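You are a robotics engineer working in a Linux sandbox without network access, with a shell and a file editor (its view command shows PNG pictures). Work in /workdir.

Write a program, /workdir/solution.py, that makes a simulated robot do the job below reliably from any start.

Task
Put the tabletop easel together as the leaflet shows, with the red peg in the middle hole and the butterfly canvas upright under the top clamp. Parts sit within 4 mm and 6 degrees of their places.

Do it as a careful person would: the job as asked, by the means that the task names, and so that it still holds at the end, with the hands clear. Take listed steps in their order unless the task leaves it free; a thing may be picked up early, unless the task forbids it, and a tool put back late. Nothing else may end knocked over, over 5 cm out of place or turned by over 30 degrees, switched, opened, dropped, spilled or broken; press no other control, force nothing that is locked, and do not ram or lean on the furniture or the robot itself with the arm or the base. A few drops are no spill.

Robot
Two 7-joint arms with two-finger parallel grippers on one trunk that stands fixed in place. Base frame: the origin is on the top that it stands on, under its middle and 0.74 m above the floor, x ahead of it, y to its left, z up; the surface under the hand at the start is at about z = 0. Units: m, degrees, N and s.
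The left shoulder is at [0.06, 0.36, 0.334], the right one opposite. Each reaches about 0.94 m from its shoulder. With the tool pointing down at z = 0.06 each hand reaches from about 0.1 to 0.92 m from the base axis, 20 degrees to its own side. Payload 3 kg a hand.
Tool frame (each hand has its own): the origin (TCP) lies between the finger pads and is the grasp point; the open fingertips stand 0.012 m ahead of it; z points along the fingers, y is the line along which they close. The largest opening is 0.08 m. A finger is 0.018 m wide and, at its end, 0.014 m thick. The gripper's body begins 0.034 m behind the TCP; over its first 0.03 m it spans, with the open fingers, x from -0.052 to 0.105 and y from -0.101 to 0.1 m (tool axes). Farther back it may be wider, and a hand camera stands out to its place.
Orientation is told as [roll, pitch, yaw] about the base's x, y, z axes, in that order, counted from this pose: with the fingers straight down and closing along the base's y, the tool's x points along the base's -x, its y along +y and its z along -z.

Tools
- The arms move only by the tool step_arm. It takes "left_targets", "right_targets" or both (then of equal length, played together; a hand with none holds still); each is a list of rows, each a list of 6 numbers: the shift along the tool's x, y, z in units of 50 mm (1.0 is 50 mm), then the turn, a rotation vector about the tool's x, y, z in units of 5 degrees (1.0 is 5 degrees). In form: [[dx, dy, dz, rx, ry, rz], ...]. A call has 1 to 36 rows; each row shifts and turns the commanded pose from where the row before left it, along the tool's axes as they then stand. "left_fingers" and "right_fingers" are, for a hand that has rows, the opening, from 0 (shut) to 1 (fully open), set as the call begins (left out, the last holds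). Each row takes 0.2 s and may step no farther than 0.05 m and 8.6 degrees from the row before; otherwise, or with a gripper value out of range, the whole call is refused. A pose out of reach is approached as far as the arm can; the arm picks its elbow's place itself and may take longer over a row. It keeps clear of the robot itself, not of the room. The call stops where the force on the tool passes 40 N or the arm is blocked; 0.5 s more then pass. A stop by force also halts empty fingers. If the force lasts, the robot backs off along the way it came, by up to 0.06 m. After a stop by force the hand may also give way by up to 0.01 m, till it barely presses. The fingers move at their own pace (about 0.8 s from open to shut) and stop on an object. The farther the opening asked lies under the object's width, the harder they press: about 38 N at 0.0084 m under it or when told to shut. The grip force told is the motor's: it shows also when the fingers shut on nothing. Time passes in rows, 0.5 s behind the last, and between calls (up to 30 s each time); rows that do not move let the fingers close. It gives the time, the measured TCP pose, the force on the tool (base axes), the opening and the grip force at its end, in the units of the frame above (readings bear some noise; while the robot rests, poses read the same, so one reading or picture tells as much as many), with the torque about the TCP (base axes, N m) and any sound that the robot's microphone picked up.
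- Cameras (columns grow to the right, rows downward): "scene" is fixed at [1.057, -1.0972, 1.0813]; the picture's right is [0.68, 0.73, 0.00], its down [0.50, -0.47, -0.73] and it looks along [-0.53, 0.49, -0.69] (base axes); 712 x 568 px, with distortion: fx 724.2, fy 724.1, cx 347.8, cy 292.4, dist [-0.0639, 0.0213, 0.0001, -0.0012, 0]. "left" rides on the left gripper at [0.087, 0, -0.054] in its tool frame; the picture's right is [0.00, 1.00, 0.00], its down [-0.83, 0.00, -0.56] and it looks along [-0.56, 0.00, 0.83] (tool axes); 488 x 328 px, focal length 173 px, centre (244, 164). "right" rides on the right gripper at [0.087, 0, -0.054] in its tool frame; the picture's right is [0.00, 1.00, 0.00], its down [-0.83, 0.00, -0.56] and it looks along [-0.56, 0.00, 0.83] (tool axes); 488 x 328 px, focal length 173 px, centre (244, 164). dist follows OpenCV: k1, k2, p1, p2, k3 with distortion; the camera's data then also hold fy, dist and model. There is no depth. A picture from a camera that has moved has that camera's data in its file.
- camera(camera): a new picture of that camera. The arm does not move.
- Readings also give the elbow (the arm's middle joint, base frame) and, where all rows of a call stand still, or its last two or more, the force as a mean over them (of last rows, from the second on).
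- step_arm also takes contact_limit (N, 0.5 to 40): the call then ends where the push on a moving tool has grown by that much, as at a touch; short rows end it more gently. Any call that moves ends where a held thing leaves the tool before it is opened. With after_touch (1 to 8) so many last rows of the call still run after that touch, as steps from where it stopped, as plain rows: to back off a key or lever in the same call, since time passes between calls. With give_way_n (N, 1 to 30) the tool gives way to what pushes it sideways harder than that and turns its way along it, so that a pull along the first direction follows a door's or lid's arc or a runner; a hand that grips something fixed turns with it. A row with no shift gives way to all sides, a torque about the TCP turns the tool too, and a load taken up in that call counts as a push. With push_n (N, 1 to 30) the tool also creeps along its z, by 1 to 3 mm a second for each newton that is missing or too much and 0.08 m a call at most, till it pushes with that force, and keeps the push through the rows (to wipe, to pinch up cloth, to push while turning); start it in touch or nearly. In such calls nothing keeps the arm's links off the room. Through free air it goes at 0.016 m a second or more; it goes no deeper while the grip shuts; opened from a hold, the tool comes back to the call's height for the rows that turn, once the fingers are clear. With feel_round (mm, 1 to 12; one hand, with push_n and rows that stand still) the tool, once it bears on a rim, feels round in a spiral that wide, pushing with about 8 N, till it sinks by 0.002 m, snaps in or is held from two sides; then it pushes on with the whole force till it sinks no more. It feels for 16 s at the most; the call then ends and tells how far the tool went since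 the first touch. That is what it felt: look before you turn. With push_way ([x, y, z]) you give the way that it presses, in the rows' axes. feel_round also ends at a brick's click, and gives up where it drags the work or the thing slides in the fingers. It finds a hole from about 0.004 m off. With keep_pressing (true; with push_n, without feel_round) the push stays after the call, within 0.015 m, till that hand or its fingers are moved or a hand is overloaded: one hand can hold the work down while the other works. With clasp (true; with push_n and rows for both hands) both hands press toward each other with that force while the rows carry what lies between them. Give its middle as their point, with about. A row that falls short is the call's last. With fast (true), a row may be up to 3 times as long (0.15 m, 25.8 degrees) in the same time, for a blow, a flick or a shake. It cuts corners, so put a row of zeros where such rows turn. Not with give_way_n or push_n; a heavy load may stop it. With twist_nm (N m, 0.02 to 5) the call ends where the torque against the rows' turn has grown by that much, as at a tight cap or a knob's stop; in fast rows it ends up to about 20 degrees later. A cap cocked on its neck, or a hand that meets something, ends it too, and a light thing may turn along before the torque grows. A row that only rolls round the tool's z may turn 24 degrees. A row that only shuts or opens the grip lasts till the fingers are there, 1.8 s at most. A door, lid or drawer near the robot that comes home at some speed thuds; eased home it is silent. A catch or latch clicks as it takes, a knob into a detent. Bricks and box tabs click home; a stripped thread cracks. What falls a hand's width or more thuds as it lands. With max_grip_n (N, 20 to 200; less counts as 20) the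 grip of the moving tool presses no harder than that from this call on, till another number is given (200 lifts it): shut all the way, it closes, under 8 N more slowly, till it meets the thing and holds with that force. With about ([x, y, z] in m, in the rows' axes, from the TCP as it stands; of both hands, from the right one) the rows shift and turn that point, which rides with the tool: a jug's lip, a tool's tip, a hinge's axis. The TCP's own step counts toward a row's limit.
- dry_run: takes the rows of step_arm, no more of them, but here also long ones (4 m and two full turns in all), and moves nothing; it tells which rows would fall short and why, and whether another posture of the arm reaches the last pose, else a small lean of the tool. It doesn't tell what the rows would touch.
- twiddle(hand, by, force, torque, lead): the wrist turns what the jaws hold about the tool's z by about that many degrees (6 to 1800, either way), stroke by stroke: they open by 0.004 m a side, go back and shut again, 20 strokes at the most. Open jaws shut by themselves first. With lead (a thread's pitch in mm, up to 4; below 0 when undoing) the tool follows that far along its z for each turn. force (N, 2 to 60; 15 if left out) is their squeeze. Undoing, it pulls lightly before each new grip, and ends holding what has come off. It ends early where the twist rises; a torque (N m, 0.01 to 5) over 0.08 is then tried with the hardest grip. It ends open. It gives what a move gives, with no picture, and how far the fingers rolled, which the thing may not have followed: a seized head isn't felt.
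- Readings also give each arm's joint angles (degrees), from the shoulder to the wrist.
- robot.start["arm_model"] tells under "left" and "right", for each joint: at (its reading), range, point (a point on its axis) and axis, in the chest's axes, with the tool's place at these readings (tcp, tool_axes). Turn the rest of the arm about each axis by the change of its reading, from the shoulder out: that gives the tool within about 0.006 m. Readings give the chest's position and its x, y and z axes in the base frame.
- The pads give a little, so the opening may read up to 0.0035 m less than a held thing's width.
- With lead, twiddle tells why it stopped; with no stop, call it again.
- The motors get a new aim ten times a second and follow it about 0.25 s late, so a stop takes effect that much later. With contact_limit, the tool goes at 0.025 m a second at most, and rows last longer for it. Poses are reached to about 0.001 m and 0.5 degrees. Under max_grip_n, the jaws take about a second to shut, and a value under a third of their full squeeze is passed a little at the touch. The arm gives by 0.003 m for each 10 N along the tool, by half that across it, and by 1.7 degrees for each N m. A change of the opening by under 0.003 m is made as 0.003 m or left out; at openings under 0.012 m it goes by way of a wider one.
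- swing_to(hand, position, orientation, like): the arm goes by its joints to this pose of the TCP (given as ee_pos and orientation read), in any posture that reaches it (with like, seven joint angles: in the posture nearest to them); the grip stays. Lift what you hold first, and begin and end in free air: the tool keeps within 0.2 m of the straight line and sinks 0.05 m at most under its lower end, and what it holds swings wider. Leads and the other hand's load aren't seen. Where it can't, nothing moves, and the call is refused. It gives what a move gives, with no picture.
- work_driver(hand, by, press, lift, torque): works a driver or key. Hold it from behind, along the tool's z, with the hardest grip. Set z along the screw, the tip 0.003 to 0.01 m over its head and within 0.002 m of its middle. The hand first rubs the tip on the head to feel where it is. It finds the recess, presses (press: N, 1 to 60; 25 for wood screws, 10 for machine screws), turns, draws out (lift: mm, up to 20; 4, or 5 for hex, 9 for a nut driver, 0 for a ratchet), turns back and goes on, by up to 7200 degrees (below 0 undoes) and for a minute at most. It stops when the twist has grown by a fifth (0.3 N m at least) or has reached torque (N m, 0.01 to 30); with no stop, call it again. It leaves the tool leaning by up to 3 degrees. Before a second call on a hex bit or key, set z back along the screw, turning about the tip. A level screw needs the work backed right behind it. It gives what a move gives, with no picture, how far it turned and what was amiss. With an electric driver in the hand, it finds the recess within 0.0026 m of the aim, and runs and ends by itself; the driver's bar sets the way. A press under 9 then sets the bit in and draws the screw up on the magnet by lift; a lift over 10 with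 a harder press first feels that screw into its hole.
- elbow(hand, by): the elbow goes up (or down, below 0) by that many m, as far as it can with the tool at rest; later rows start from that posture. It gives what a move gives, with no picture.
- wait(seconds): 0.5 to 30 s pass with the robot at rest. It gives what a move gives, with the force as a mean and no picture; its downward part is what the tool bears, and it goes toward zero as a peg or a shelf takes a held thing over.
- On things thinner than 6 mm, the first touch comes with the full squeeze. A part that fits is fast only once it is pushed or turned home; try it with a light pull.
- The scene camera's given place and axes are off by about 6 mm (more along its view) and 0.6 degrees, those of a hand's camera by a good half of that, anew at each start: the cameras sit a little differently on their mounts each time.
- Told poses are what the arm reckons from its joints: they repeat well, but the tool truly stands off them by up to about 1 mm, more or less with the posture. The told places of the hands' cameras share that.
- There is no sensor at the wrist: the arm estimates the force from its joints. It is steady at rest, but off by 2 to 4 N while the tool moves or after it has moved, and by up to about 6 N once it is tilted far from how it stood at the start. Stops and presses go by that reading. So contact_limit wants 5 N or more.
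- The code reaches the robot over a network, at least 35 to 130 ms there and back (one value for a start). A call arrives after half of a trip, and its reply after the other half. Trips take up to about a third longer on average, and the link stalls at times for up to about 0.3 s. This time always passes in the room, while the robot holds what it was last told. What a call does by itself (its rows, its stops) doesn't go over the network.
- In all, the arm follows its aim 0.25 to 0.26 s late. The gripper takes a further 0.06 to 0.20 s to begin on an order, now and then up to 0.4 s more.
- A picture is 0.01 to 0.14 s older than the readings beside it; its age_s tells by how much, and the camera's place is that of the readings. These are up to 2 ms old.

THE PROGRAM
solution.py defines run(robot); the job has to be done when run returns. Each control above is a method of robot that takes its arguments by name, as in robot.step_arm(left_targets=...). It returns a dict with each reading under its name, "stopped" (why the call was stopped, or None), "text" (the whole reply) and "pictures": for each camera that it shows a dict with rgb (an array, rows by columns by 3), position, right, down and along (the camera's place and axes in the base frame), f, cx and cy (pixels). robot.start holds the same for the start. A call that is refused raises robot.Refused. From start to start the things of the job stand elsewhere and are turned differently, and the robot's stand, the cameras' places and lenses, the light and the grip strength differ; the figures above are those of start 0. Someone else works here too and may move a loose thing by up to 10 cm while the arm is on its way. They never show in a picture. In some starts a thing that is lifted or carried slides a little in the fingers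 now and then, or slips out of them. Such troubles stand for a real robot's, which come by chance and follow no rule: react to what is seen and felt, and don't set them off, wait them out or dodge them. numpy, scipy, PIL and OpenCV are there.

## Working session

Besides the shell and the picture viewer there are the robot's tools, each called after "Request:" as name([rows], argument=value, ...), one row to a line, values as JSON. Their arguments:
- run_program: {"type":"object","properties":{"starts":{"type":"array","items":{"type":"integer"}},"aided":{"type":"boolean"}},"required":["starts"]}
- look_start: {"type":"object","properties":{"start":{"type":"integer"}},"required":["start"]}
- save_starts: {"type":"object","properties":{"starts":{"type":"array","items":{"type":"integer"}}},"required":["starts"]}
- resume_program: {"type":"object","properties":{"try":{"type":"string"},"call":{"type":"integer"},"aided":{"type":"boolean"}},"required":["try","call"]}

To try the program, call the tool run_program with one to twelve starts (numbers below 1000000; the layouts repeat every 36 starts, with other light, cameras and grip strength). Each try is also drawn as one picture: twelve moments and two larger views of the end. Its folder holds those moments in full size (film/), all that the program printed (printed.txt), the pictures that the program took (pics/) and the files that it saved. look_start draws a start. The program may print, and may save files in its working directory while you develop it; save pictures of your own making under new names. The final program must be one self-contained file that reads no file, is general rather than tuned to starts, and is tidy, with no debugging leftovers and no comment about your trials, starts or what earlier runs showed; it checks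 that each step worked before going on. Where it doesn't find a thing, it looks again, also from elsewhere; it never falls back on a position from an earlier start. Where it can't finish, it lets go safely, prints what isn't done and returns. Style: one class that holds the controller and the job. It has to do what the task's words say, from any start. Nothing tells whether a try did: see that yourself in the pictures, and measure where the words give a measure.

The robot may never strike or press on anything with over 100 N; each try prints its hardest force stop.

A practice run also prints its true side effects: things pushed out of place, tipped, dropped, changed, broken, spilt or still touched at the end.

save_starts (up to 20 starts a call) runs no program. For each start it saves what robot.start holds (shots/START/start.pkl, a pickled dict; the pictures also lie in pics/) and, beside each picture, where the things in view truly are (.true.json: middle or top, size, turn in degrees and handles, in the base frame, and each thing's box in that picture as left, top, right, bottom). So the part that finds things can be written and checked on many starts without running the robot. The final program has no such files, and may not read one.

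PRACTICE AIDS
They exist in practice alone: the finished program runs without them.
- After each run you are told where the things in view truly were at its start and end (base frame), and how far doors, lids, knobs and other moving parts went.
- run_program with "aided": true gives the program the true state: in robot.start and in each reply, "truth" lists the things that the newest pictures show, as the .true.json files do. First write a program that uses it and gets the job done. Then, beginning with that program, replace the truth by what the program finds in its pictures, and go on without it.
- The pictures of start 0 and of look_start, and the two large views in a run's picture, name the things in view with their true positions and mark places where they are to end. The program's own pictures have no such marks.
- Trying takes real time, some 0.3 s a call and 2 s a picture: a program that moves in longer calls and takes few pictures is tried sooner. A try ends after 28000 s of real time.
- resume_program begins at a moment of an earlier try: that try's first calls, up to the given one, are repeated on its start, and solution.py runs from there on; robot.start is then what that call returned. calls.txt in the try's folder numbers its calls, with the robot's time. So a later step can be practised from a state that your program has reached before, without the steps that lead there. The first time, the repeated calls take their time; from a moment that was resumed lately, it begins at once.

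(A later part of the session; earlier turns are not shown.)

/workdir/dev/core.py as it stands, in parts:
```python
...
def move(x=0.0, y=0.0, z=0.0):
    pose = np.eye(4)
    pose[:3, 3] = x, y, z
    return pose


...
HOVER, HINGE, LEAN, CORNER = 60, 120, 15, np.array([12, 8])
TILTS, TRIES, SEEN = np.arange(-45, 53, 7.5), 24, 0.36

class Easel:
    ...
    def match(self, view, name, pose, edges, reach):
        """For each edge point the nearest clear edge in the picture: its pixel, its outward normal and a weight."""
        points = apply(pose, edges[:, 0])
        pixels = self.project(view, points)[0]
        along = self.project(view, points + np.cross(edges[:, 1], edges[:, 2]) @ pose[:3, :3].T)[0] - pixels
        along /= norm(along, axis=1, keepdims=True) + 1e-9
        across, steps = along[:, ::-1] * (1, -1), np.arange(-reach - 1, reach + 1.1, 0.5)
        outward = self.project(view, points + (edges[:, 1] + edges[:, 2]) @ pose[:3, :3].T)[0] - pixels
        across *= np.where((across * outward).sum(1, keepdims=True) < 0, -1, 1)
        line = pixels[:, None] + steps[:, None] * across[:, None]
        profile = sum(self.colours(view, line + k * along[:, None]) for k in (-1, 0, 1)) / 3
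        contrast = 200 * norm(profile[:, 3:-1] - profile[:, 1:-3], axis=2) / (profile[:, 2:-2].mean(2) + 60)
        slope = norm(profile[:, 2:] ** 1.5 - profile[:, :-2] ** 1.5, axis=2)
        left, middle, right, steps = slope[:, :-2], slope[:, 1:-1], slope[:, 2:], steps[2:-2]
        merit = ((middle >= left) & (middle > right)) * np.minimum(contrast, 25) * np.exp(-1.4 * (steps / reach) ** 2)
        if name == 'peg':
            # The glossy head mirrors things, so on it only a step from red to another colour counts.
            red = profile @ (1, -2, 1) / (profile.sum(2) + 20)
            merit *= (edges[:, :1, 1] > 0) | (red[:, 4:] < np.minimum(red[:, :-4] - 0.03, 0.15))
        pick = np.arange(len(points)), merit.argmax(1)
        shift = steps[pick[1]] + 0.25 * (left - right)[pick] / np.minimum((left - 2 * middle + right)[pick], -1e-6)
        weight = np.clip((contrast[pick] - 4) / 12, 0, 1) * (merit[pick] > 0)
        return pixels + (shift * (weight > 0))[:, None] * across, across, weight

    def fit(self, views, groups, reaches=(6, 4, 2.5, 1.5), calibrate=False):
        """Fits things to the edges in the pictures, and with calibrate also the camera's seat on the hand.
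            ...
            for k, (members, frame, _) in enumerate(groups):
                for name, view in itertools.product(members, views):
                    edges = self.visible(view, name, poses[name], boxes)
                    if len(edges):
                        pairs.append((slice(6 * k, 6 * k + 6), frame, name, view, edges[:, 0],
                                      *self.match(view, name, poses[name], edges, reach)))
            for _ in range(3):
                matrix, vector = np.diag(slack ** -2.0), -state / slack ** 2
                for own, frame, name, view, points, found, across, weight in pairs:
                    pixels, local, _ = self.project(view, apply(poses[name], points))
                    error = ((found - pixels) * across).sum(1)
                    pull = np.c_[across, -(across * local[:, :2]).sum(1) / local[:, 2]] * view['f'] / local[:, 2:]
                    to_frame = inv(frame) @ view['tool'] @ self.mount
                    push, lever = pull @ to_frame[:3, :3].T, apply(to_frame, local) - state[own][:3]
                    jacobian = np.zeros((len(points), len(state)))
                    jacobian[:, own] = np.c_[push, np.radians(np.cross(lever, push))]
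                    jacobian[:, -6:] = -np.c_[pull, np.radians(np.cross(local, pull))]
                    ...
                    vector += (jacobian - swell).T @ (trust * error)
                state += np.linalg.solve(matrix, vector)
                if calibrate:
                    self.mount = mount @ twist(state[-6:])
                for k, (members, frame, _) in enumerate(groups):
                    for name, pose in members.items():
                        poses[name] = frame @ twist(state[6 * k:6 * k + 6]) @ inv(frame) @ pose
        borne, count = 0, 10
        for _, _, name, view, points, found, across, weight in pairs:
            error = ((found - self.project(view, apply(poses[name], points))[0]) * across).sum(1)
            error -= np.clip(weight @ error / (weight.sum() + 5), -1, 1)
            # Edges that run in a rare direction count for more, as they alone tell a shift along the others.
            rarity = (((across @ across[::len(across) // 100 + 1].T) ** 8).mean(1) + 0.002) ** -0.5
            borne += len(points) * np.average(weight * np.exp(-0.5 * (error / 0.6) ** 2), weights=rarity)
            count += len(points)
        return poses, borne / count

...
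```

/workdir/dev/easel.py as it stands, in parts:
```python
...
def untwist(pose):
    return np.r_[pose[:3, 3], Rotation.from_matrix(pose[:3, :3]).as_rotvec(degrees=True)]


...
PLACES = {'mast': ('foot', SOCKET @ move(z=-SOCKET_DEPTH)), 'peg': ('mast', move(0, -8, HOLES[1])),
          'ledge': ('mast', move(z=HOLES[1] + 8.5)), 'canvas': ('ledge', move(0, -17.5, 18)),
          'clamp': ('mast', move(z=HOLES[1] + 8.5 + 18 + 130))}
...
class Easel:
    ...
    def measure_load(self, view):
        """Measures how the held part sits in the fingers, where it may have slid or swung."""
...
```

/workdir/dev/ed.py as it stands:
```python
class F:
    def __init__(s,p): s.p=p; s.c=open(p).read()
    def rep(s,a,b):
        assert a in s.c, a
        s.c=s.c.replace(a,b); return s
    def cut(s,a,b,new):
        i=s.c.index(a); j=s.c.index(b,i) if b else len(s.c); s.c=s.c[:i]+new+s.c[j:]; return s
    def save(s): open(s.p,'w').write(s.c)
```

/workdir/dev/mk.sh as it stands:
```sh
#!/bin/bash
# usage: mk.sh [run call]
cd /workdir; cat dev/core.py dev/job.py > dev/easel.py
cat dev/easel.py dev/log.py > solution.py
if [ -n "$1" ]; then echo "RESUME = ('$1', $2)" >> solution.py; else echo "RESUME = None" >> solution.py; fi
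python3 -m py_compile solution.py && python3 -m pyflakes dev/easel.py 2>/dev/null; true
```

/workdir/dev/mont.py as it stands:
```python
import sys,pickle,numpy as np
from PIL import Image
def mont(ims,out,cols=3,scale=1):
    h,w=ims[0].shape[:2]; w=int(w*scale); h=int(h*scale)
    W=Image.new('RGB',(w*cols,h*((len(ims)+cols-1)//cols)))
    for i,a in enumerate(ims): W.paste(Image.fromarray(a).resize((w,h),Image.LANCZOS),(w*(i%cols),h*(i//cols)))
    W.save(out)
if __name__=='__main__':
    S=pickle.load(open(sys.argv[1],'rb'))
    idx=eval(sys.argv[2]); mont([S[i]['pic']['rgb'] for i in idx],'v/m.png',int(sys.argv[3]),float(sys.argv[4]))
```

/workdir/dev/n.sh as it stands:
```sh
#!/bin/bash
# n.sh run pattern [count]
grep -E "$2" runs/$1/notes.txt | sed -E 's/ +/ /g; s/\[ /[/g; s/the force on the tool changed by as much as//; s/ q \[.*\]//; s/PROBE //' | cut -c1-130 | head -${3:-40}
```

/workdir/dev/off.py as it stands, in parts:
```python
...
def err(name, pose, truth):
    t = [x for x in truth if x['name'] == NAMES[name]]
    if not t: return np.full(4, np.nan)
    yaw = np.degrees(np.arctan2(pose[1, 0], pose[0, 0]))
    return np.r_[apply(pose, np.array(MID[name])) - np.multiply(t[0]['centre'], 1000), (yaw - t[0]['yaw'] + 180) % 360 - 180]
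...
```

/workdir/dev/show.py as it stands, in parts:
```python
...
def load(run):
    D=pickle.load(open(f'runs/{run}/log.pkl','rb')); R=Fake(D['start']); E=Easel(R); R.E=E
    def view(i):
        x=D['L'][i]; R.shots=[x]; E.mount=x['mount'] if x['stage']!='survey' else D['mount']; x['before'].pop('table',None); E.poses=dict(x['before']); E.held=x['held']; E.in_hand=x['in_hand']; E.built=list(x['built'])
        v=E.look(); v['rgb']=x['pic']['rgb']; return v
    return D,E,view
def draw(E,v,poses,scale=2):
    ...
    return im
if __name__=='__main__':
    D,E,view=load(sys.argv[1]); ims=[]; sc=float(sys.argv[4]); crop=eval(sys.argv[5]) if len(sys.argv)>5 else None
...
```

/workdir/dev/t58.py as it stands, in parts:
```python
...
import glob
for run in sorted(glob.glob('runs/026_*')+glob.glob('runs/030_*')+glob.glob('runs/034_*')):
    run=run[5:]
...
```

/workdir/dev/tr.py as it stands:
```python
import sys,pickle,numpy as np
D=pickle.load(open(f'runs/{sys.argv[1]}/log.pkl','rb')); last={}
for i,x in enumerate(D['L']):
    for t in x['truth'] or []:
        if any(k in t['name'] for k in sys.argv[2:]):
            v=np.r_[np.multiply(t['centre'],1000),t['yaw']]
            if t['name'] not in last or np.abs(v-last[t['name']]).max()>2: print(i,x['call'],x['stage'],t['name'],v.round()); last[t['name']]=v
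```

```bash
cd /workdir && python3 - <<'E'
import sys; sys.path.insert(0,'dev')
from ed import F
f=F('dev/core.py')
f.rep('''"""For each edge point the nearest clear edge in the picture: its pixel, its outward normal and a weight."""''','''"""For each edge point the nearest clear edge in the picture: its pixel, outward normal and weight, and the glare there."""''')
f.rep("return pixels + (shift * (weight > 0))[:, None] * across, across, weight","return pixels + (shift * (weight > 0))[:, None] * across, across, weight, (profile[..., 0] > 246).mean(1)")
f.rep("for own, frame, name, view, points, found, across, weight in pairs:","for own, frame, name, view, points, found, across, weight, _ in pairs:")
f.rep("for _, _, name, view, points, found, across, weight in pairs:","for _, _, name, view, points, found, across, weight, glare in pairs:")
f.rep("""            borne += len(points) * np.average(weight * np.exp(-0.5 * (error / 0.6) ** 2), weights=rarity)
            count += len(points)
""","""            merit = weight * np.exp(-0.5 * (error / 0.6) ** 2)
            borne += len(points) * np.average(merit, weights=rarity)
            count += len(points) * np.average(1 - GLARE * glare * (1 - merit), weights=rarity)
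""")
f.rep("TILTS, TRIES, SEEN = ","GLARE = 0.7\nTILTS, TRIES, SEEN = ")
f.save()
E
dev/mk.sh 034_start78 373; cat > dev/t60.py <<'E'
from show import *
for run in sys.argv[1:]:
  D,E,view=load(run)
  for i,x in enumerate(D['L']):
    if x['stage'].split()[0] in('put','take','release') and x.get('after'):
        v=view(i); E.poses.update(x['after']); 
        if x['stage'].startswith('take'): names=[x['stage'].split()[1]]
        else: names=x['built']
        if not names: continue
        G={n:E.poses[n] for n in names}; fr=move(*G[names[0]][:3,3]); out=[]
        for g in (0,.7):
            easel.GLARE=g; r=[E.fit([v],[(G,fr,[.5]*6)],(1.5,))[1]]
            r.append(max(E.fit([v],[({n:move(*s)@T for n,T in G.items()},fr,(4,4,.5,.1,.1,2))])[1] for s in ((25,25,0),(-25,25,0),(25,-25,0),(-25,-25,0))))
            out.append('%.2f/%.2f'%tuple(r))
        if out[0]!=out[1]: print(run[-2:],i,x['stage'],*out,end=' | ')
E
OMP_NUM_THREADS=1 python3 dev/t60.py 046_start78 034_start78 034_start80
```

```text
78 16 take canvas 0.73/0.23 0.81/0.27 | 78 17 take canvas 0.71/0.22 0.82/0.22 | 78 18 take canvas 0.82/0.10 0.83/0.13 | 78 19 put canvas 0.45/0.18 0.59/0.28 | 78 20 release canvas 0.51/0.20 0.60/0.27 | 78 21 take clamp 0.26/0.11 0.30/0.12 | 78 29 take clamp 0.81/0.22 0.83/0.27 | 78 30 take clamp 0.70/0.23 0.72/0.26 | 78 31 take clamp 0.67/0.25 0.69/0.25 | 78 32 put clamp 0.36/0.14 0.57/0.22 | 78 34 put clamp 0.43/0.16 0.61/0.23 | 78 41 take clamp 0.79/0.24 0.82/0.27 | 78 42 take clamp 0.59/0.22 0.65/0.25 | 78 43 take clamp 0.59/0.23 0.62/0.24 | 78 44 put clamp 0.40/0.19 0.60/0.25 | 78 46 put clamp 0.46/0.18 0.65/0.23 | 78 47 release clamp 0.58/0.16 0.67/0.25 | 78 6 take foot 0.54/0.22 0.58/0.29 | 78 7 take foot 0.53/0.23 0.57/0.27 | 78 8 take foot 0.45/0.21 0.49/0.22 | 78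 10 take mast 0.82/0.28 0.85/0.29 | 78 11 take mast 0.85/0.25 0.86/0.26 | 78 12 take mast 0.82/0.29 0.83/0.31 | 78 13 put mast 0.62/0.36 0.76/0.50 | 78 14 release mast 0.45/0.39 0.56/0.46 | 78 18 put peg 0.51/0.13 0.68/0.27 | 78 19 put peg 0.47/0.14 0.62/0.27 | 78 20 put peg 0.49/0.18 0.59/0.31 | 78 21 put peg 0.41/0.15 0.54/0.28 | 78 23 put peg 0.58/0.13 0.71/0.24 | 78 24 put peg 0.47/0.15 0.61/0.26 | 78 25 put peg 0.41/0.15 0.52/0.28 | 78 30 put peg 0.56/0.15 0.71/0.27 | 78 31 put peg 0.54/0.18 0.66/0.30 | 78 32 put peg 0.41/0.16 0.54/0.28 | 78 34 put peg 0.59/0.13 0.73/0.24 | 78 35 put peg 0.51/0.16 0.65/0.27 | 78 36 put peg 0.42/0.16 0.56/0.29 | 78 41 put peg 0.58/0.16 0.70/0.28 | 78 42 put peg 0.46/0.13 0.61/0.24 | 78 43 put peg 0.45/0.16 0.57/0.30 | 78 44 put peg 0.47/0.16 0.58/0.29 | 78 45 release peg 0.49/0.13 0.65/0.23 | 78 46 release peg 0.56/0.21 0.69/0.36 | 78 47 release peg 0.54/0.20 0.68/0.32 | 78 49 put peg 0.55/0.13 0.72/0.27 | 78 50 put peg 0.51/0.15 0.64/0.26 | 78 51 put peg 0.43/0.16 0.55/0.28 | 78 52 put peg 0.42/0.15 0.55/0.29 | 78 66 put peg 0.52/0.15 0.69/0.28 | 78 67 put peg 0.39/0.12 0.57/0.24 | 78 68 put peg 0.46/0.16 0.58/0.29 | 78 69 put peg 0.43/0.15 0.55/0.28 | 78 70 release peg 0.48/0.16 0.66/0.27 | 78 71 take ledge 0.74/0.20 0.74/0.22 | 78 72 take ledge 0.76/0.21 0.77/0.23 | 78 73 take ledge 0.73/0.23 0.73/0.26 | 78 81 take ledge 0.08/0.12 0.08/0.14 | 78 88 take ledge 0.78/0.23 0.78/0.24 | 78 89 take ledge 0.76/0.24 0.77/0.25 | 78 90 put ledge 0.51/0.15 0.74/0.30 | 78 91 release ledge 0.54/0.24 0.64/0.38 | 78 92 take canvas 0.86/0.19 0.87/0.22 | 78 93 take canvas 0.79/0.17 0.83/0.20 | 78 94 take canvas 0.84/0.09 0.86/0.11 | 80 7 take foot 0.66/0.26 0.66/0.27 | 80 12 take mast 0.79/0.30 0.80/0.30 | 80 13 put mast 0.70/0.42 0.71/0.42 | 80 18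 put peg 0.65/0.23 0.66/0.24 | 80 20 put peg 0.56/0.19 0.59/0.21 | 80 22 release peg 0.64/0.21 0.67/0.24 | 80 35 release ledge 0.77/0.22 0.78/0.24 | 80 40 release canvas 0.74/0.20 0.74/0.22 | 80 44 put clamp 0.69/0.21 0.71/0.22 | 
```

```bash
cd /workdir && python3 - <<'E'
import sys; sys.path.insert(0,'dev')
from ed import F
f=F('dev/core.py')
f.rep("GLARE = 0.7\n","").rep("1 - GLARE * glare","1 - 0.6 * glare")
f.rep("            merit = weight * np.exp(-0.5 * (error / 0.6) ** 2)\n","            merit = weight * np.exp(-0.5 * (error / 0.6) ** 2)\n")
f.save()
E
dev/mk.sh; for r in 034_start79 034_start82; do echo $r; dev/n.sh $r 'peg.*(BEGIN|TROUBLE|tip|STOP|misplace|grip)|slid|SOUND' 50; done
```

```text
034_start79
[24 start] slide err [-0.1 -0.2 0. 0. 0.1 0.1] F [0.6, -0.7, 1.4] w 79.9 
[43 take foot] slide err [-0.3 -0. -0.2 -0.1 -0.3 0. ] F [0.0, -1.3, 2.5] w 79.9 
[45 take foot] slide err [-0.1 0.3 0.1 0. 0. -0.1] F [-0.1, 0.2, 2.5] w 79.9 
[48 take foot] slide err [0.4 0.1 -0.4 0. -0.1 -0.1] F [-0.2, -0.1, -1.2] w 56.1 
[49 stand_foot] slide err [0.2 -0.2 -0.2 0. 0. -0.1] F [1.0, -0.4, -1.2] w 56.1 
[54 stand_foot] slide err [-0.1 -0.2 -0. 0. 0. -0.1] F [0.3, -2.5, 0.3] w 56.1 STOPPED
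[56 stand_foot] slide err [0.1 -0.1 -0. 0.1 0. -0.1] F [1.0, -1.5, 1.3] w 70.0 
[63 take mast] slide err [-0. -0.2 -0. -0. -0.1 0. ] F [-0.5, 0.7, 3.2] w 45.9 
[65 take mast] slide err [-0.5 -0.1 0.2 0. -0.1 -0. ] F [-0.6, 0.5, 2.3] w 45.9 
[67 take mast] slide err [-0. 0.2 -0.5 0. -0.1 -0. ] F [-0.6, -0.9, 3.6] w 45.9 
[70 take mast] slide err [0.1 -0.1 -0.5 0.1 0.2 -0.1] F [-1.4, 0.0, 2.4] w 23.8 
[71 put mast] slide err [0.4 0.4 0. 0. 0.2 -0. ] F [-0.1, 0.6, 2.6] w 23.8 
[77 measure_load] slid [0.8 -0.2 0.3 0. -0.3 0. ] 0.74
[78 put mast] slide err [-0.1 -0.3 0.1 0.1 -0.1 0.1] F [-0.5, -0.9, 2.8] w 23.8 
[79 put mast] slide err [-0.1 -0.3 -0.1 0.1 -0.2 0.2] F [1.1, -0.4, 2.9] w 23.8 STOPPED
[80 put mast] slide err [0.2 -0.3 -0.3 -0.2 0.1 0.4] F [-0.8, -1.0, 1.6] w 23.8 
[81 put mast] slide err [0.7 -0.3 0.2 0. -0.1 -0. ] F [0.0, -0.2, 2.2] w 23.8 
[82 put mast] slide err [0.1 -0.2 0.3 0.1 0. -0.1] F [0.3, 0.1, 2.8] w 23.8 
[83 put mast] slide err [0.3 -0. 0.4 0.2 0.1 -0.2] F [0.7, -0.7, 1.5] w 23.8 
[84 put mast] slide err [0.1 -0. -0. 0.2 0.2 -0.2] F [0.6, -0.3, 2.2] w 23.8 STOPPED
[86 release mast] slide err [-0. -0.1 0.5 -0.1 -0. 0. ] F [0.4, -0.8, 2.1] w 38.0 
[87 pick_up peg] BEGIN
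[87 pick_up peg] grip plan_placing [0. -16. 8. -116. 116. 21.] 17 39 [17. 17. 11. 137. 10. 44. -158.] 1
[94 take peg] slide err [0. 0.4 0.2 0.1 0.1 -0.2] F [1.0, -0.1, 4.9] w 38.0 
[96 take peg] slide err [0.2 -0.1 0.1 0.1 0.1 -0.2] F [-0.7, 0.2, 3.2] w 38.0 
[98 take peg] TROUBLE the fingers did not close on the peg
[101 start] slide err [-0.1 -0.1 -0.6 0.1 0. -0.1] F [-0.3, 0.9, 3.5] w 41.6 
[101 pick_up peg] BEGIN
[101 find peg] BEGIN
[119 pick_up peg] grip plan_placing [0. -16. 8. -116. 116. 21.] 17 39 [17. 17. 11. 137. 10. 44. -158.] 1
[127 take peg] slide err [0.4 -0.3 0. 0.1 0. 0.1] F [0.0, -0.5, 2.1] w 39.6 
[129 take peg] slide err [0.5 0.3 0.4 0. 0. -0. ] F [0.7, 1.5, 3.7] w 39.6 
[132 take peg] slide err [-0.3 -0.3 0.4 0. 0. -0. ] F [0.1, -1.0, 2.5] w 16.8 
[132 put peg] BEGIN
[141 measure_load] slid [-0.2 -0.2 -0.5 -0. 8. -0.1] 0.78
[142 put peg] slide err [0.1 0.3 -0.1 -0.2 -0.2 0. ] F [0.3, 1.3, 4.3] w 16.8 
[144 put peg] slide err [-0. -0.1 0.1 -0.2 -0.1 0. ] F [1.4, 1.7, 3.3] w 16.8 
[145 put peg] slide err [0.2 -0. -0.8 -0.2 -0.1 0.1] F [-1.2, 4.2, 5.9] w 16.8 
[146 put peg] tip [0.1 5.4 -1.5] 0.38
[147 put peg] slide err [-0.7 0.2 0.3 -0.2 -0. -0. ] F [-0.4, 0.4, 3.1] w 16.8 
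[147 put peg] TROUBLE the peg did not go into its place
[148 put peg] BEGIN
[149 put peg] slide err [-0.2 -0.2 0.2 0.2 0.1 0.2] F [-0.3, 0.4, 2.8] w 16.8 
[154 measure_load] slid [0. 0. -0. -0. 0.2 0. ] 0.78
[155 put peg] slide err [0.2 -0.1 0.1 0. -0.1 -0. ] F [-1.0, -0.3, 4.4] w 16.8 
[157 put peg] slide err [0. -0.5 -0.3 0. -0.1 -0. ] F [1.0, 0.8, 3.2] w 16.8 
[158 put peg] slide err [-0.1 -0.3 -0.9 0.1 -0.1 -0. ] F [0.0, 3.5, 5.9] w 16.8 
[159 put peg] tip [0.2 7.5 0.7] 0.29
[160 put peg] slide err [-0.4 0.2 -0.6 -0. -0.1 -0. ] F [1.0, 0.4, 2.4] w 16.8 
[160 put peg] TROUBLE the peg did not go into its place
034_start82
[21 take foot] slide err [-0.1 -0.2 0. 0. -0.1 -0.2] F [0.3, 2.6, 1.0] w 61.9 
[23 take foot] slide err [-0.2 0. 0.1 -0. 0.1 -0.1] F [0.4, 1.5, 2.0] w 61.9 
[26 take foot] slide err [0.1 -0.3 0.4 0. 0. -0. ] F [0.8, 0.7, -4.1] w 39.9 
[27 stand_foot] slide err [0.1 -0.4 0.4 0. 0. -0. ] F [1.9, 0.1, -4.6] w 39.9 
[32 start] slide err [0. -0.2 0.1 -0. -0.1 0. ] F [1.1, 1.4, -1.3] w 27.1 
[53 start] slide err [0.4 -0.1 -0.4 0.1 0. 0. ] F [0.3, 1.7, -3.0] w 76.0 
[72 take foot] slide err [-0.3 -0.2 0.2 -0.2 0. 0. ] F [-0.8, 1.5, 0.7] w 61.9 
[74 take foot] slide err [0.3 -0.6 0.1 -0.1 -0. 0. ] F [0.6, 2.2, -0.6] w 61.9 
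[77 take foot] slide err [0.3 0.3 -0.1 -0.1 0. -0. ] F [0.6, 1.4, -5.3] w 39.9 
[78 stand_foot] slide err [0.4 0.2 0.1 -0. -0. 0. ] F [3.2, 0.5, -5.2] w 39.9 
[83 stand_foot] slide err [-0.5 0.1 0. -0. -0.3 -0.1] F [-0.2, 1.5, -2.3] w 39.9 STOPPED
[85 stand_foot] slide err [-0.2 0.3 -0.1 -0.1 0.1 0. ] F [0.0, 1.1, -1.3] w 54.0 
[90 take mast] slide err [0. -0.2 0.1 -0. 0.1 -0.1] F [0.3, -0.2, -0.2] w 46.0 
[92 take mast] slide err [0.3 0.1 0.1 0.1 -0.1 -0. ] F [0.4, -0.9, -1.4] w 46.0 
[94 take mast] slide err [-0.2 0.1 0.2 0.1 -0.1 -0. ] F [0.2, 0.1, -1.3] w 46.0 
[97 take mast] slide err [-0.1 0.2 0.6 -0. -0.2 0. ] F [0.3, 0.1, -5.2] w 23.5 
[98 put mast] slide err [-0.1 0.5 0.6 -0. -0.1 -0. ] F [0.5, 1.1, -5.0] w 23.5 
[104 measure_load] slid [0.4 -0.3 0.4 0. -0.3 -0. ] 0.75
[105 put mast] slide err [0.3 -0.3 -0.2 0. -0. -0.1] F [1.7, 2.3, -1.0] w 23.5 
[106 put mast] slide err [0.2 -0.9 -0.4 -0. -0.1 -0.1] F [0.0, 2.9, 0.9] w 23.5 STOPPED
[107 put mast] slide err [0.7 0.2 -0.1 -0.4 0.2 0.2] F [-1.6, -0.2, -0.9] w 23.5 
[108 put mast] slide err [0.5 0.4 0.4 0.2 -0.2 -0.1] F [1.4, 1.7, -0.8] w 23.5 
[109 put mast] slide err [-0.7 0.2 0.5 0.2 -0.1 -0.1] F [1.4, 3.0, -0.5] w 23.5 
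[110 put mast] slide err [-0.3 -0.2 0.2 0.2 -0.1 -0.1] F [0.9, 1.9, -0.2] w 23.5 
[111 put mast] slide err [-0.4 -0.3 0.4 0. 0. -0.3] F [0.8, 1.2, 2.3] w 23.5 STOPPED
[113 release mast] slide err [0.3 0.2 0.3 -0.1 0. 0.1] F [1.3, 2.6, -1.7] w 37.6 
[114 pick_up peg] BEGIN
[114 pick_up peg] grip plan_placing [0. -16. 8. -116. 116. 21.] 17 29 [23. 17. 13. 138. 11. 43. -155.] 1
[121 take peg] slide err [0. 0. -0.2 0.1 -0.1 0.1] F [1.7, 2.9, -0.1] w 28.6 
[123 take peg] slide err [0.2 0.4 -0.4 -0. -0.1 -0.2] F [-0.9, 1.8, 0.1] w 28.6 
[126 take peg] slide err [-0.2 0.2 0.2 -0. -0.1 -0.1] F [1.0, 2.6, -2.2] w 16.2 
[126 put peg] BEGIN
[133 measure_load] slid [-1.1 -0.2 0.4 -0. 9.8 -0.1] 0.83
[134 put peg] slide err [0.2 -0.3 0.4 0. 0.1 0.1] F [0.9, 2.3, -3.0] w 16.2 
[136 put peg] slide err [-0. -0.5 0.4 -0.1 0.1 0.1] F [0.3, 2.6, -2.0] w 16.2 
[137 put peg] slide err [0.3 -0.9 -0.2 0. 0.1 0.2] F [-0.4, 7.2, -1.1] w 16.2 
[138 put peg] tip [1.5 6.6 -0.3] 0.35
[139 put peg] slide err [-0.1 -0.3 0.1 -0.1 0. 0.1] F [0.2, 0.2, -2.7] w 16.2 
[139 put peg] TROUBLE the peg did not go into its place
[140 put peg] BEGIN
[141 put peg] slide err [0.2 0.2 0.4 -0.1 0. 0. ] F [-0.7, 1.6, -3.1] w 16.2 
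[147 measure_load] slid [0.2 -0.1 1. -0. 1.1 -0. ] 0.71
[148 put peg] slide err [-0.1 0. 0.6 -0. 0.1 0. ] F [0.5, 2.4, -0.6] w 16.2 
[150 put peg] slide err [0.2 0.3 0.1 -0.1 0.1 0.1] F [0.9, 2.2, 0.4] w 16.2 
[151 put peg] slide err [-0.3 0.3 -0.7 0. 0.1 0.1] F [-2.3, 5.7, 0.6] w 16.2 
[152 put peg] tip [-0.1 8.3 -0.1] 0.31
[153 put peg] slide err [-0. -0.1 -0.3 -0.1 0. -0. ] F [1.1, 0.1, -4.1] w 16.2 
[153 put peg] TROUBLE the peg did not go into its place
[155 put_back] slide err [-0.2 -0. 0.2 -0. 0.1 0. ] F [0.4, 2.6, -2.4] w 16.2 
[163 put_back] slide err [0.3 -0. -0.3 -0.1 -0. -0.1] F [-0.9, 1.6, -0.6] w 16.0 
```

```bash
cd /workdir && for r in 034_start79 034_start82; do echo $r; grep -E 'peg.*(TROUBLE|tip|STOP|misplace|fit v)|PROBE slid.*' runs/$r/notes.txt | grep -v 'take peg\] fit' | sed -E 's/ +/ /g' | cut -c1-110 | sed -n 2,32p; done; python3 dev/tr.py 034_start79 foot mast; python3 dev/tr.py 034_start82 foot mast
```

```text
034_start79
[98 take peg] TROUBLE the fingers did not close on the peg
[141 measure_load] PROBE slid [-0.2 -0.2 -0.5 -0. 8. -0.1] 0.78
[141 put peg] fit v [36] 0.71 foot+mast [ 2.1 1.5 -0.7 -0.1 -0.3 -0. ]
[141 put peg] fit v [36] 0.90 mast [ 0.1 -0. 0. 0.3 -0.1 0.4]
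[143 put peg] fit v [37] 0.75 mast [ 0.2 -0. 0.1 0. -0. 0. ]
[146 put peg] fit v [38] 0.38 foot+mast [ 1.7 0.9 2.3 -0.4 -0.2 0.6]
[146 put peg] PROBE tip [ 0.1 5.4 -1.5] 0.38
[147 put peg] TROUBLE the peg did not go into its place
[154 measure_load] PROBE slid [ 0. 0. -0. -0. 0.2 0. ] 0.78
[154 put peg] fit v [40] 0.47 foot+mast [-3.3 2.1 0.6 -0.1 -0.1 -1.1]
[154 put peg] refit v [40] 0.68 foot+mast [-2.5 6.3 -0.6 -0.1 -0.2 -1.7]
[154 put peg] fit v [40] 0.83 mast [ 0. -0. 0. -0. -0. 0.4]
[156 put peg] fit v [41] 0.60 mast [-0.3 -0. 0. -0. 0. 0. ]
[159 put peg] fit v [42] 0.29 foot+mast [ 0.7 -0.9 1.3 0.6 -0.1 -0.3]
[159 put peg] PROBE tip [0.2 7.5 0.7] 0.29
[160 put peg] TROUBLE the peg did not go into its place
[193 measure_load] PROBE slid [-0.1 -0.3 0.2 0. -0.1 0. ] 0.72
[193 put peg] fit v [47] 0.71 foot+mast [-0.4 3.8 -0.6 -0.1 -0.1 0. ]
[193 put peg] refit v [47] 0.72 foot+mast [-0.3 4.2 -0.9 -0.1 -0.2 -0. ]
[193 put peg] fit v [47] 0.90 mast [ 0. -0. -0. 0. -0. -0.2]
[195 put peg] fit v [48] 0.67 mast [ 0. -0. 0.1 -0. -0. 0. ]
[198 put peg] fit v [49] 0.59 foot+mast [-0.1 0.1 0.1 0.1 0.1 0. ]
[198 put peg] PROBE tip [-0.7 7. 0.3] 0.59
[200 put peg] fit v [50] 0.59 foot+mast [ 0.2 -0.7 0.1 0.2 0.1 -0. ]
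[200 put peg] PROBE tip [-0.4 19.4 -0.1] 0.59
[203 release peg] fit v [51] 0.69 foot+mast [ 0. -0. -0.8 -0. -0.1 0.2]
[203 release peg] refit v [51] 0.69 foot+mast [-0. -0. -0.8 -0. -0.1 0.2]
[203 release peg] fit v [51] 0.87 mast [ 0.1 -0. -0. -0.2 0.1 -0.4]
[203 release peg] fit v [51] 0.71 peg [-0.4 -0.7 -0.6 0.8 0. -0.6]
[203 release peg] PROBE misplacement peg 0.25 0.71
[218 measure_load] PROBE slid [ 0.1 -0.4 -0.4 0. -0.1 0.1] 0.78
034_start82
[133 measure_load] PROBE slid [-1.1 -0.2 0.4 -0. 9.8 -0.1] 0.83
[133 put peg] fit v [36] 0.73 foot+mast [ 0.7 -1.1 0. -0. -0.1 -0.1]
[133 put peg] fit v [36] 0.88 mast [ 0. -0. 0. 0. -0. 0.6]
[135 put peg] fit v [37] 0.65 mast [-0. -0. 0.2 0. -0. 0. ]
[138 put peg] fit v [38] 0.35 foot+mast [ 1.4 -0.1 1.7 0.2 -0. 0.3]
[138 put peg] PROBE tip [ 1.5 6.6 -0.3] 0.35
[139 put peg] TROUBLE the peg did not go into its place
[147 measure_load] PROBE slid [ 0.2 -0.1 1. -0. 1.1 -0. ] 0.71
[147 put peg] fit v [40] 0.55 foot+mast [-3.9 1.3 1.1 0.1 0.2 -0.9]
[147 put peg] refit v [40] 0.70 foot+mast [-3. 5.1 -0.3 0.1 0.2 -1.2]
[147 put peg] fit v [40] 0.85 mast [-0. 0. 0. 0.2 0. 0.2]
[149 put peg] fit v [41] 0.65 mast [ 0.4 -0. -0.4 -0. -0. 0. ]
[152 put peg] fit v [42] 0.31 foot+mast [ 0.5 -1.5 1.6 0.1 -0.2 -0.6]
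[152 put peg] PROBE tip [-0.1 8.3 -0.1] 0.31
[153 put peg] TROUBLE the peg did not go into its place
[184 measure_load] PROBE slid [-0.5 -0.2 2.1 -0. 10.5 -0.1] 0.80
[184 put peg] fit v [47] 0.61 foot+mast [-3.4 3.5 1.1 0.1 0.1 -1.6]
[184 put peg] refit v [47] 0.71 foot+mast [-3.3 5.5 0.3 -0. -0. -2.8]
[184 put peg] fit v [47] 0.89 mast [ 0. -0. 0. 0.1 -0. 0.3]
[186 put peg] fit v [48] 0.73 mast [-0.2 -0. 0.1 0. 0. 0. ]
[189 put peg] fit v [49] 0.42 foot+mast [ 1.5 0. 1.7 0. -0.4 0.7]
[189 put peg] PROBE tip [-0.8 6.3 -0.5] 0.42
[191 put peg] fit v [50] 0.18 foot+mast [-0.3 -1.4 0.3 0.6 -0. -0.6]
[191 put peg] PROBE tip [-1.1 20.4 1.9] 0.18
[192 put peg] TROUBLE the peg did not go into its place
[200 measure_load] PROBE slid [ 0.2 -0.1 -0.3 0. 0.7 -0. ] 0.76
[200 put peg] fit v [52] 0.46 foot+mast [-3.4 -0.2 0.8 0. 0. -0.9]
[200 put peg] refit v [52] 0.70 foot+mast [-2.2 6.1 -0.2 -0. -0.1 -1.7]
[200 put peg] fit v [52] 0.83 mast [-0. 0. 0. -0.2 0.1 0.1]
[202 put peg] fit v [53] 0.65 mast [-0.1 -0. 0.6 0. 0. 0. ]
[205 put peg] fit v [54] 0.42 foot+mast [ 1.6 0.2 2.5 -0.8 0.1 0.6]
0 4 survey easel foot [ 274. -624.   35. -105.]
0 4 survey easel mast [ 338. -248.   21.  178.]
6 21 take foot easel foot [ 333. -578.   35. -104.]
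7 22 start easel foot [ 345. -568.   35. -104.]
17 57 stand_foot easel foot [ 393. -690.   35. -170.]
21 77 put mast easel mast [ 437. -755.  243. -169.]
22 87 release mast easel mast [ 403. -740.  169. -170.]
38 146 put peg easel foot [ 395. -692.   41. -170.]
38 146 put peg easel mast [ 406. -752.  170. -170.]
39 148 start easel foot [ 398. -695.   35. -172.]
39 148 start easel mast [ 405. -746.  169. -172.]
42 159 put peg easel foot [ 398. -698.   41. -172.]
42 159 put peg easel mast [ 407. -759.  171. -172.]
43 161 start easel foot [ 398. -699.   35. -171.]
43 161 start easel mast [ 406. -750.  169. -171.]
0 4 survey easel foot [ 319. -555.   35.   70.]
0 4 survey easel mast [ 315. -207.   21. -177.]
9 30 start easel foot [ 319. -623.   35.   95.]
16 50 take foot easel foot [ 271. -673.   35.   95.]
27 86 stand_foot easel foot [ 373. -690.   35. -170.]
31 104 put mast easel mast [ 414. -756.  244. -169.]
32 114 release mast easel mast [ 384. -739.  169. -169.]
38 138 put peg easel foot [ 375. -691.   42. -169.]
38 138 put peg easel mast [ 387. -752.  171. -169.]
39 140 start easel foot [ 377. -693.   35. -171.]
39 140 start easel mast [ 385. -744.  169. -171.]
42 152 put peg easel foot [ 378. -696.   41. -171.]
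42 152 put peg easel mast [ 388. -756.  170. -171.]
43 154 start easel foot [ 382. -698.   35. -173.]
43 154 start easel mast [ 388. -749.  169. -173.]
49 189 put peg easel foot [ 382. -700.   40. -173.]
49 189 put peg easel mast [ 389. -760.  170. -173.]
50 191 put peg easel foot [ 383. -707.   51. -173.]
50 191 put peg easel mast [ 392. -783.  172. -173.]
51 193 start easel foot [ 385. -703.   35. -176.]
51 193 start easel mast [ 389. -755.  169. -176.]
54 205 put peg easel foot [ 386. -706.   41. -176.]
54 205 put peg easel mast [ 391. -767.  170. -176.]
55 207 start easel foot [ 386. -706.   35. -176.]
55 207 start easel mast [ 390. -758.  169. -176.]
```

```bash
cd /workdir && dev/n.sh 034_start82 'PROBE tip|misplacement peg'; cat > dev/t61.py <<'E'
from show import *
for run in sys.argv[1:]:
  D,E,view=load(run); print(run, untwist(inv(E.mount)@D['mount']))
  for i,x in enumerate(D['L']):
    if x['stage']=='put peg' and list(x.get('after',{}))==['mast']:
        T={t['name']:t for t in x['truth']}; mast=x['after']['mast']; peg=x['tool']@x['in_hand']; goal=mast@PLACES['peg'][1]
        e1=err('peg',peg,x['truth']); e2=err('mast',mast,x['truth']); R=goal[:3,:3].T
        ok=[n for n in open(f'runs/{run}/notes.txt') if 'PROBE tip' in n and int(n[1:].split()[0])>x['call']][0]
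        print(i,'peg err',R@e1[:3],'mast err',R@e2[:3],e2[3].round(1),'diff',(R@(e1-e2)[:3])[::2],'inhand',untwist(inv(x['in_hand'])),ok[-22:-1])
E
OMP_NUM_THREADS=1 python3 dev/t61.py 034_start82 034_start79 034_start76 034_start77 034_start80 034_start81 034_start83;  OMP_NUM_THREADS=1 python3 dev/show.py 034_start82 "[37,38,41,42]" 2 5 "(180,310,170,270)"
```

```text
[138 put peg] tip [1.5 6.6 -0.3] 0.35
[152 put peg] tip [-0.1 8.3 -0.1] 0.31
[189 put peg] tip [-0.8 6.3 -0.5] 0.42
[191 put peg] tip [-1.1 20.4 1.9] 0.18
[205 put peg] tip [0.2 5.7 -1.6] 0.42
[241 put peg] tip [-0. 7.4 0.7] 0.55
[243 put peg] tip [-0. 20.3 0.7] 0.59
[246 release peg] misplacement peg 0.22 0.78
[387 inspect] misplacement peg 0.03 0.61
034_start82 [-0.5 -1.6 -0.1 -0.1 -0.3 -0.4]
37 peg err [ 1.5 -1.8 -1.2] mast err [-0.3 -0.2 -0.1] -0.0 diff [ 1.8 -1.1] inhand [  -0.2  -17.2    7.9 -110.4  110.5   29.5] [ 1.5  6.6 -0.3] 0.35
41 peg err [ 2.  -1.7 -2.1] mast err [-0.5 -0.7 -0.5] 1.0 diff [ 2.4 -1.6] inhand [  -0.3  -17.5    8.9 -109.7  109.8   30.5] [-0.1  8.3 -0.1] 0.31
48 peg err [ 2.2 -0.7 -1.6] mast err [-0.2 -0.8 -0. ] 0.5 diff [ 2.4 -1.6] inhand [  -0.2  -17.6    9.3 -110.   110.2   29.9] [-0.8  6.3 -0.5] 0.42
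53 peg err [ 1.2 -1.5 -1.4] mast err [-0.9 -0.1 -0.1] 1.8 diff [ 2.2 -1.3] inhand [  -0.3  -17.2    9.1 -109.6  109.8   30.5] [ 0.2  5.7 -1.6] 0.42
60 peg err [-0.9 -1.5  0.2] mast err [-0.5 -0.8 -0.1] 1.1 diff [-0.3  0.2] inhand [  -0.2  -16.4    8.6 -116.6  116.6   20.2] [-0.   7.4  0.7] 0.55
034_start79 [-0.  -4.3  0.3  0.1 -0.2 -0.1]
37 peg err [ 2.   0.1 -2. ] mast err [ 0.6  1.2 -0.6] 0.1 diff [ 1.4 -1.3] inhand [  -0.2  -16.8    6.9 -111.5  111.8   27.8] [ 0.1  5.4 -1.5] 0.38
41 peg err [ 2.2 -0.1 -2.2] mast err [ 0.5  1.1 -0.7] 0.7 diff [ 1.7 -1.5] inhand [  -0.2  -16.7    6.9 -111.4  111.6   28. ] ip [0.2 7.5 0.7] 0.29
48 peg err [-0.   0.2 -0.1] mast err [ 0.3  0.8 -0.6] -0.4 diff [-0.3  0.5] inhand [  -0.3  -15.6    8.  -116.6  116.5   20.3] [-0.7  7.   0.3] 0.59
034_start76 [ 3.   1.6 -2.8  0.1  0.3  0.3]
37 peg err [0.4 1.2 0.3] mast err [ 0.9  1.7 -0.9] -0.4 diff [-0.5  1.2] inhand [  -0.4  -16.4    8.1 -116.8  116.8   19.9] ip [0.  7.4 0.8] 0.54
034_start77 [-1.7  1.2  3.  -0.   0.1  0. ]
19 peg err [-1.  -0.9  0.4] mast err [-0.2  1.2 -0.7] 0.2 diff [-0.8  1. ] inhand [   0.2  -15.6    8.5 -116.5  116.5   20.3] [-0.   8.1  0.2] 0.55
034_start80 [-3.1 -3.1  2.2  0.  -0.3 -0.1]
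19 peg err [-1.8  0.2 -0.2] mast err [-2.5 -0.3 -0.1] 0.8 diff [ 0.7 -0.1] inhand [   0.3  -16.6    7.3 -112.   112.    27.3] [ 1.   8.  -0.4] 0.56
034_start81 [ 0.1  2.1 -2.5  0.1  0.  -0.1]
19 peg err [-0.7  0.3  0.9] mast err [ 0.3  0.9 -0.4] -0.1 diff [-1.   1.3] inhand [  -0.5  -15.1    8.  -116.2  116.2   20.9] ip [0.2 8.5 0.5] 0.50
034_start83 [ 1.7  1.4  1.3  0.4  0.3 -0.1]
19 peg err [-1.  -0.4  1.6] mast err [0.5 0.3 1. ] 0.6 diff [-1.5  0.6] inhand [  -0.8  -14.8    7.4 -116.7  116.7   20. ] [-0.1  7.5 -0.2] 0.52
```

View /workdir/v/m.png

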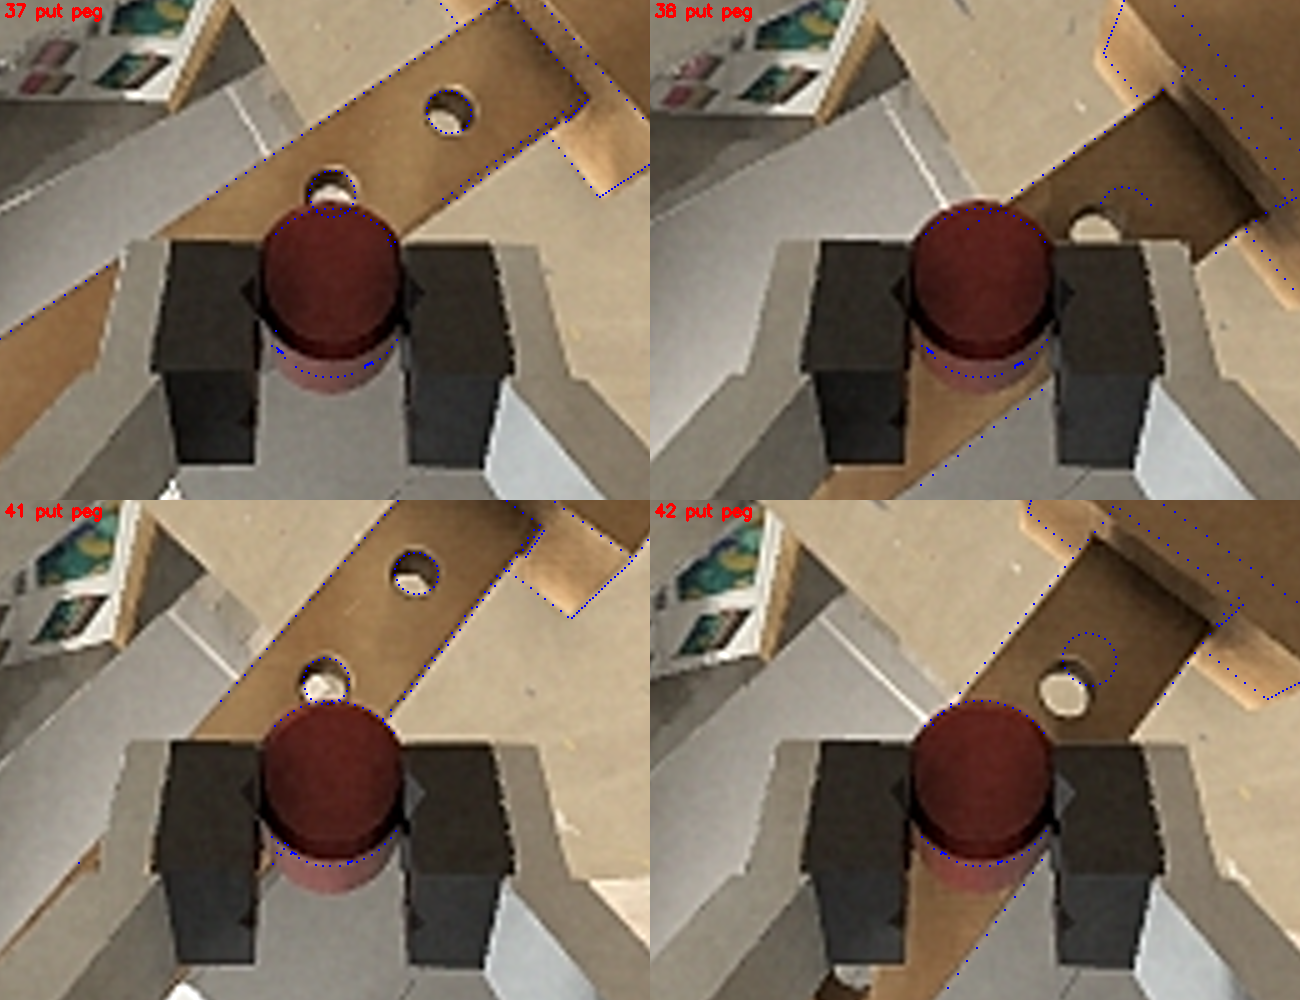

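```bash
cd /workdir && cat > dev/t62.py <<'E'
from show import *
import glob
from multiprocessing import Pool
def job(run):
  D,E,view=load(run); out=[]; ims=[]; prev=None
  for i,x in enumerate(D['L']):
    if x['stage']=='put peg' and prev=='take peg':
        v=view(i); E.tool=x['tool']; E.pickup=(D['L'][i-1]['after']['peg'],None); ih=E.in_hand; msg=[]; E.probe=msg.append
        try: E.measure_load(v)
        except RuntimeError as e: msg.append('FAIL')
        mast=x['after']['mast']; d=inv(E.in_hand)@ih
        e=x['tool'][:3,:3].T@(err('peg',E.poses['peg'],x['truth'])-err('mast',mast,x['truth']))[:3]
        out.append(f"{run[:3]}_{run[-2:]} {i:2d} err {e.round(1)} {msg[-1][5:]}")
        im=np.ascontiguousarray(draw(E,v,{'peg':E.poses['peg']},4)[800:1080,890:1070]); cv2.putText(im,run[:3]+run[-2:],(2,14),0,.5,(255,255,0),1); ims.append(im)
    if x['stage']!='start': prev=x['stage']
  return out,ims
if __name__=='__main__':
  runs=[r[5:] for r in sorted(glob.glob('runs/026_*')+glob.glob('runs/030_*')+glob.glob('runs/034_*'))]
  R=Pool(2).map(job,runs)
  for o,_ in R:
    for l in o[:2]: print(' '.join(l.split()))
  mont([im for _,ims in R for im in ims[:1]],'v/m.png',10,1)
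E
OMP_NUM_THREADS=1 python3 dev/t62.py
```

```text
multiprocessing.pool.RemoteTraceback: 
"""
Traceback (most recent call last):
  File "/workdir/dev/t62.py", line 11, in job
    mast=x['after']['mast']; d=inv(E.in_hand)@ih
         ~~~~~~~~~~^^^^^^^^
KeyError: 'mast'
"""

The above exception was the direct cause of the following exception:

Traceback (most recent call last):
  File "/workdir/dev/t62.py", line 19, in <module>
    R=Pool(2).map(job,runs)
KeyError: 'mast'
```

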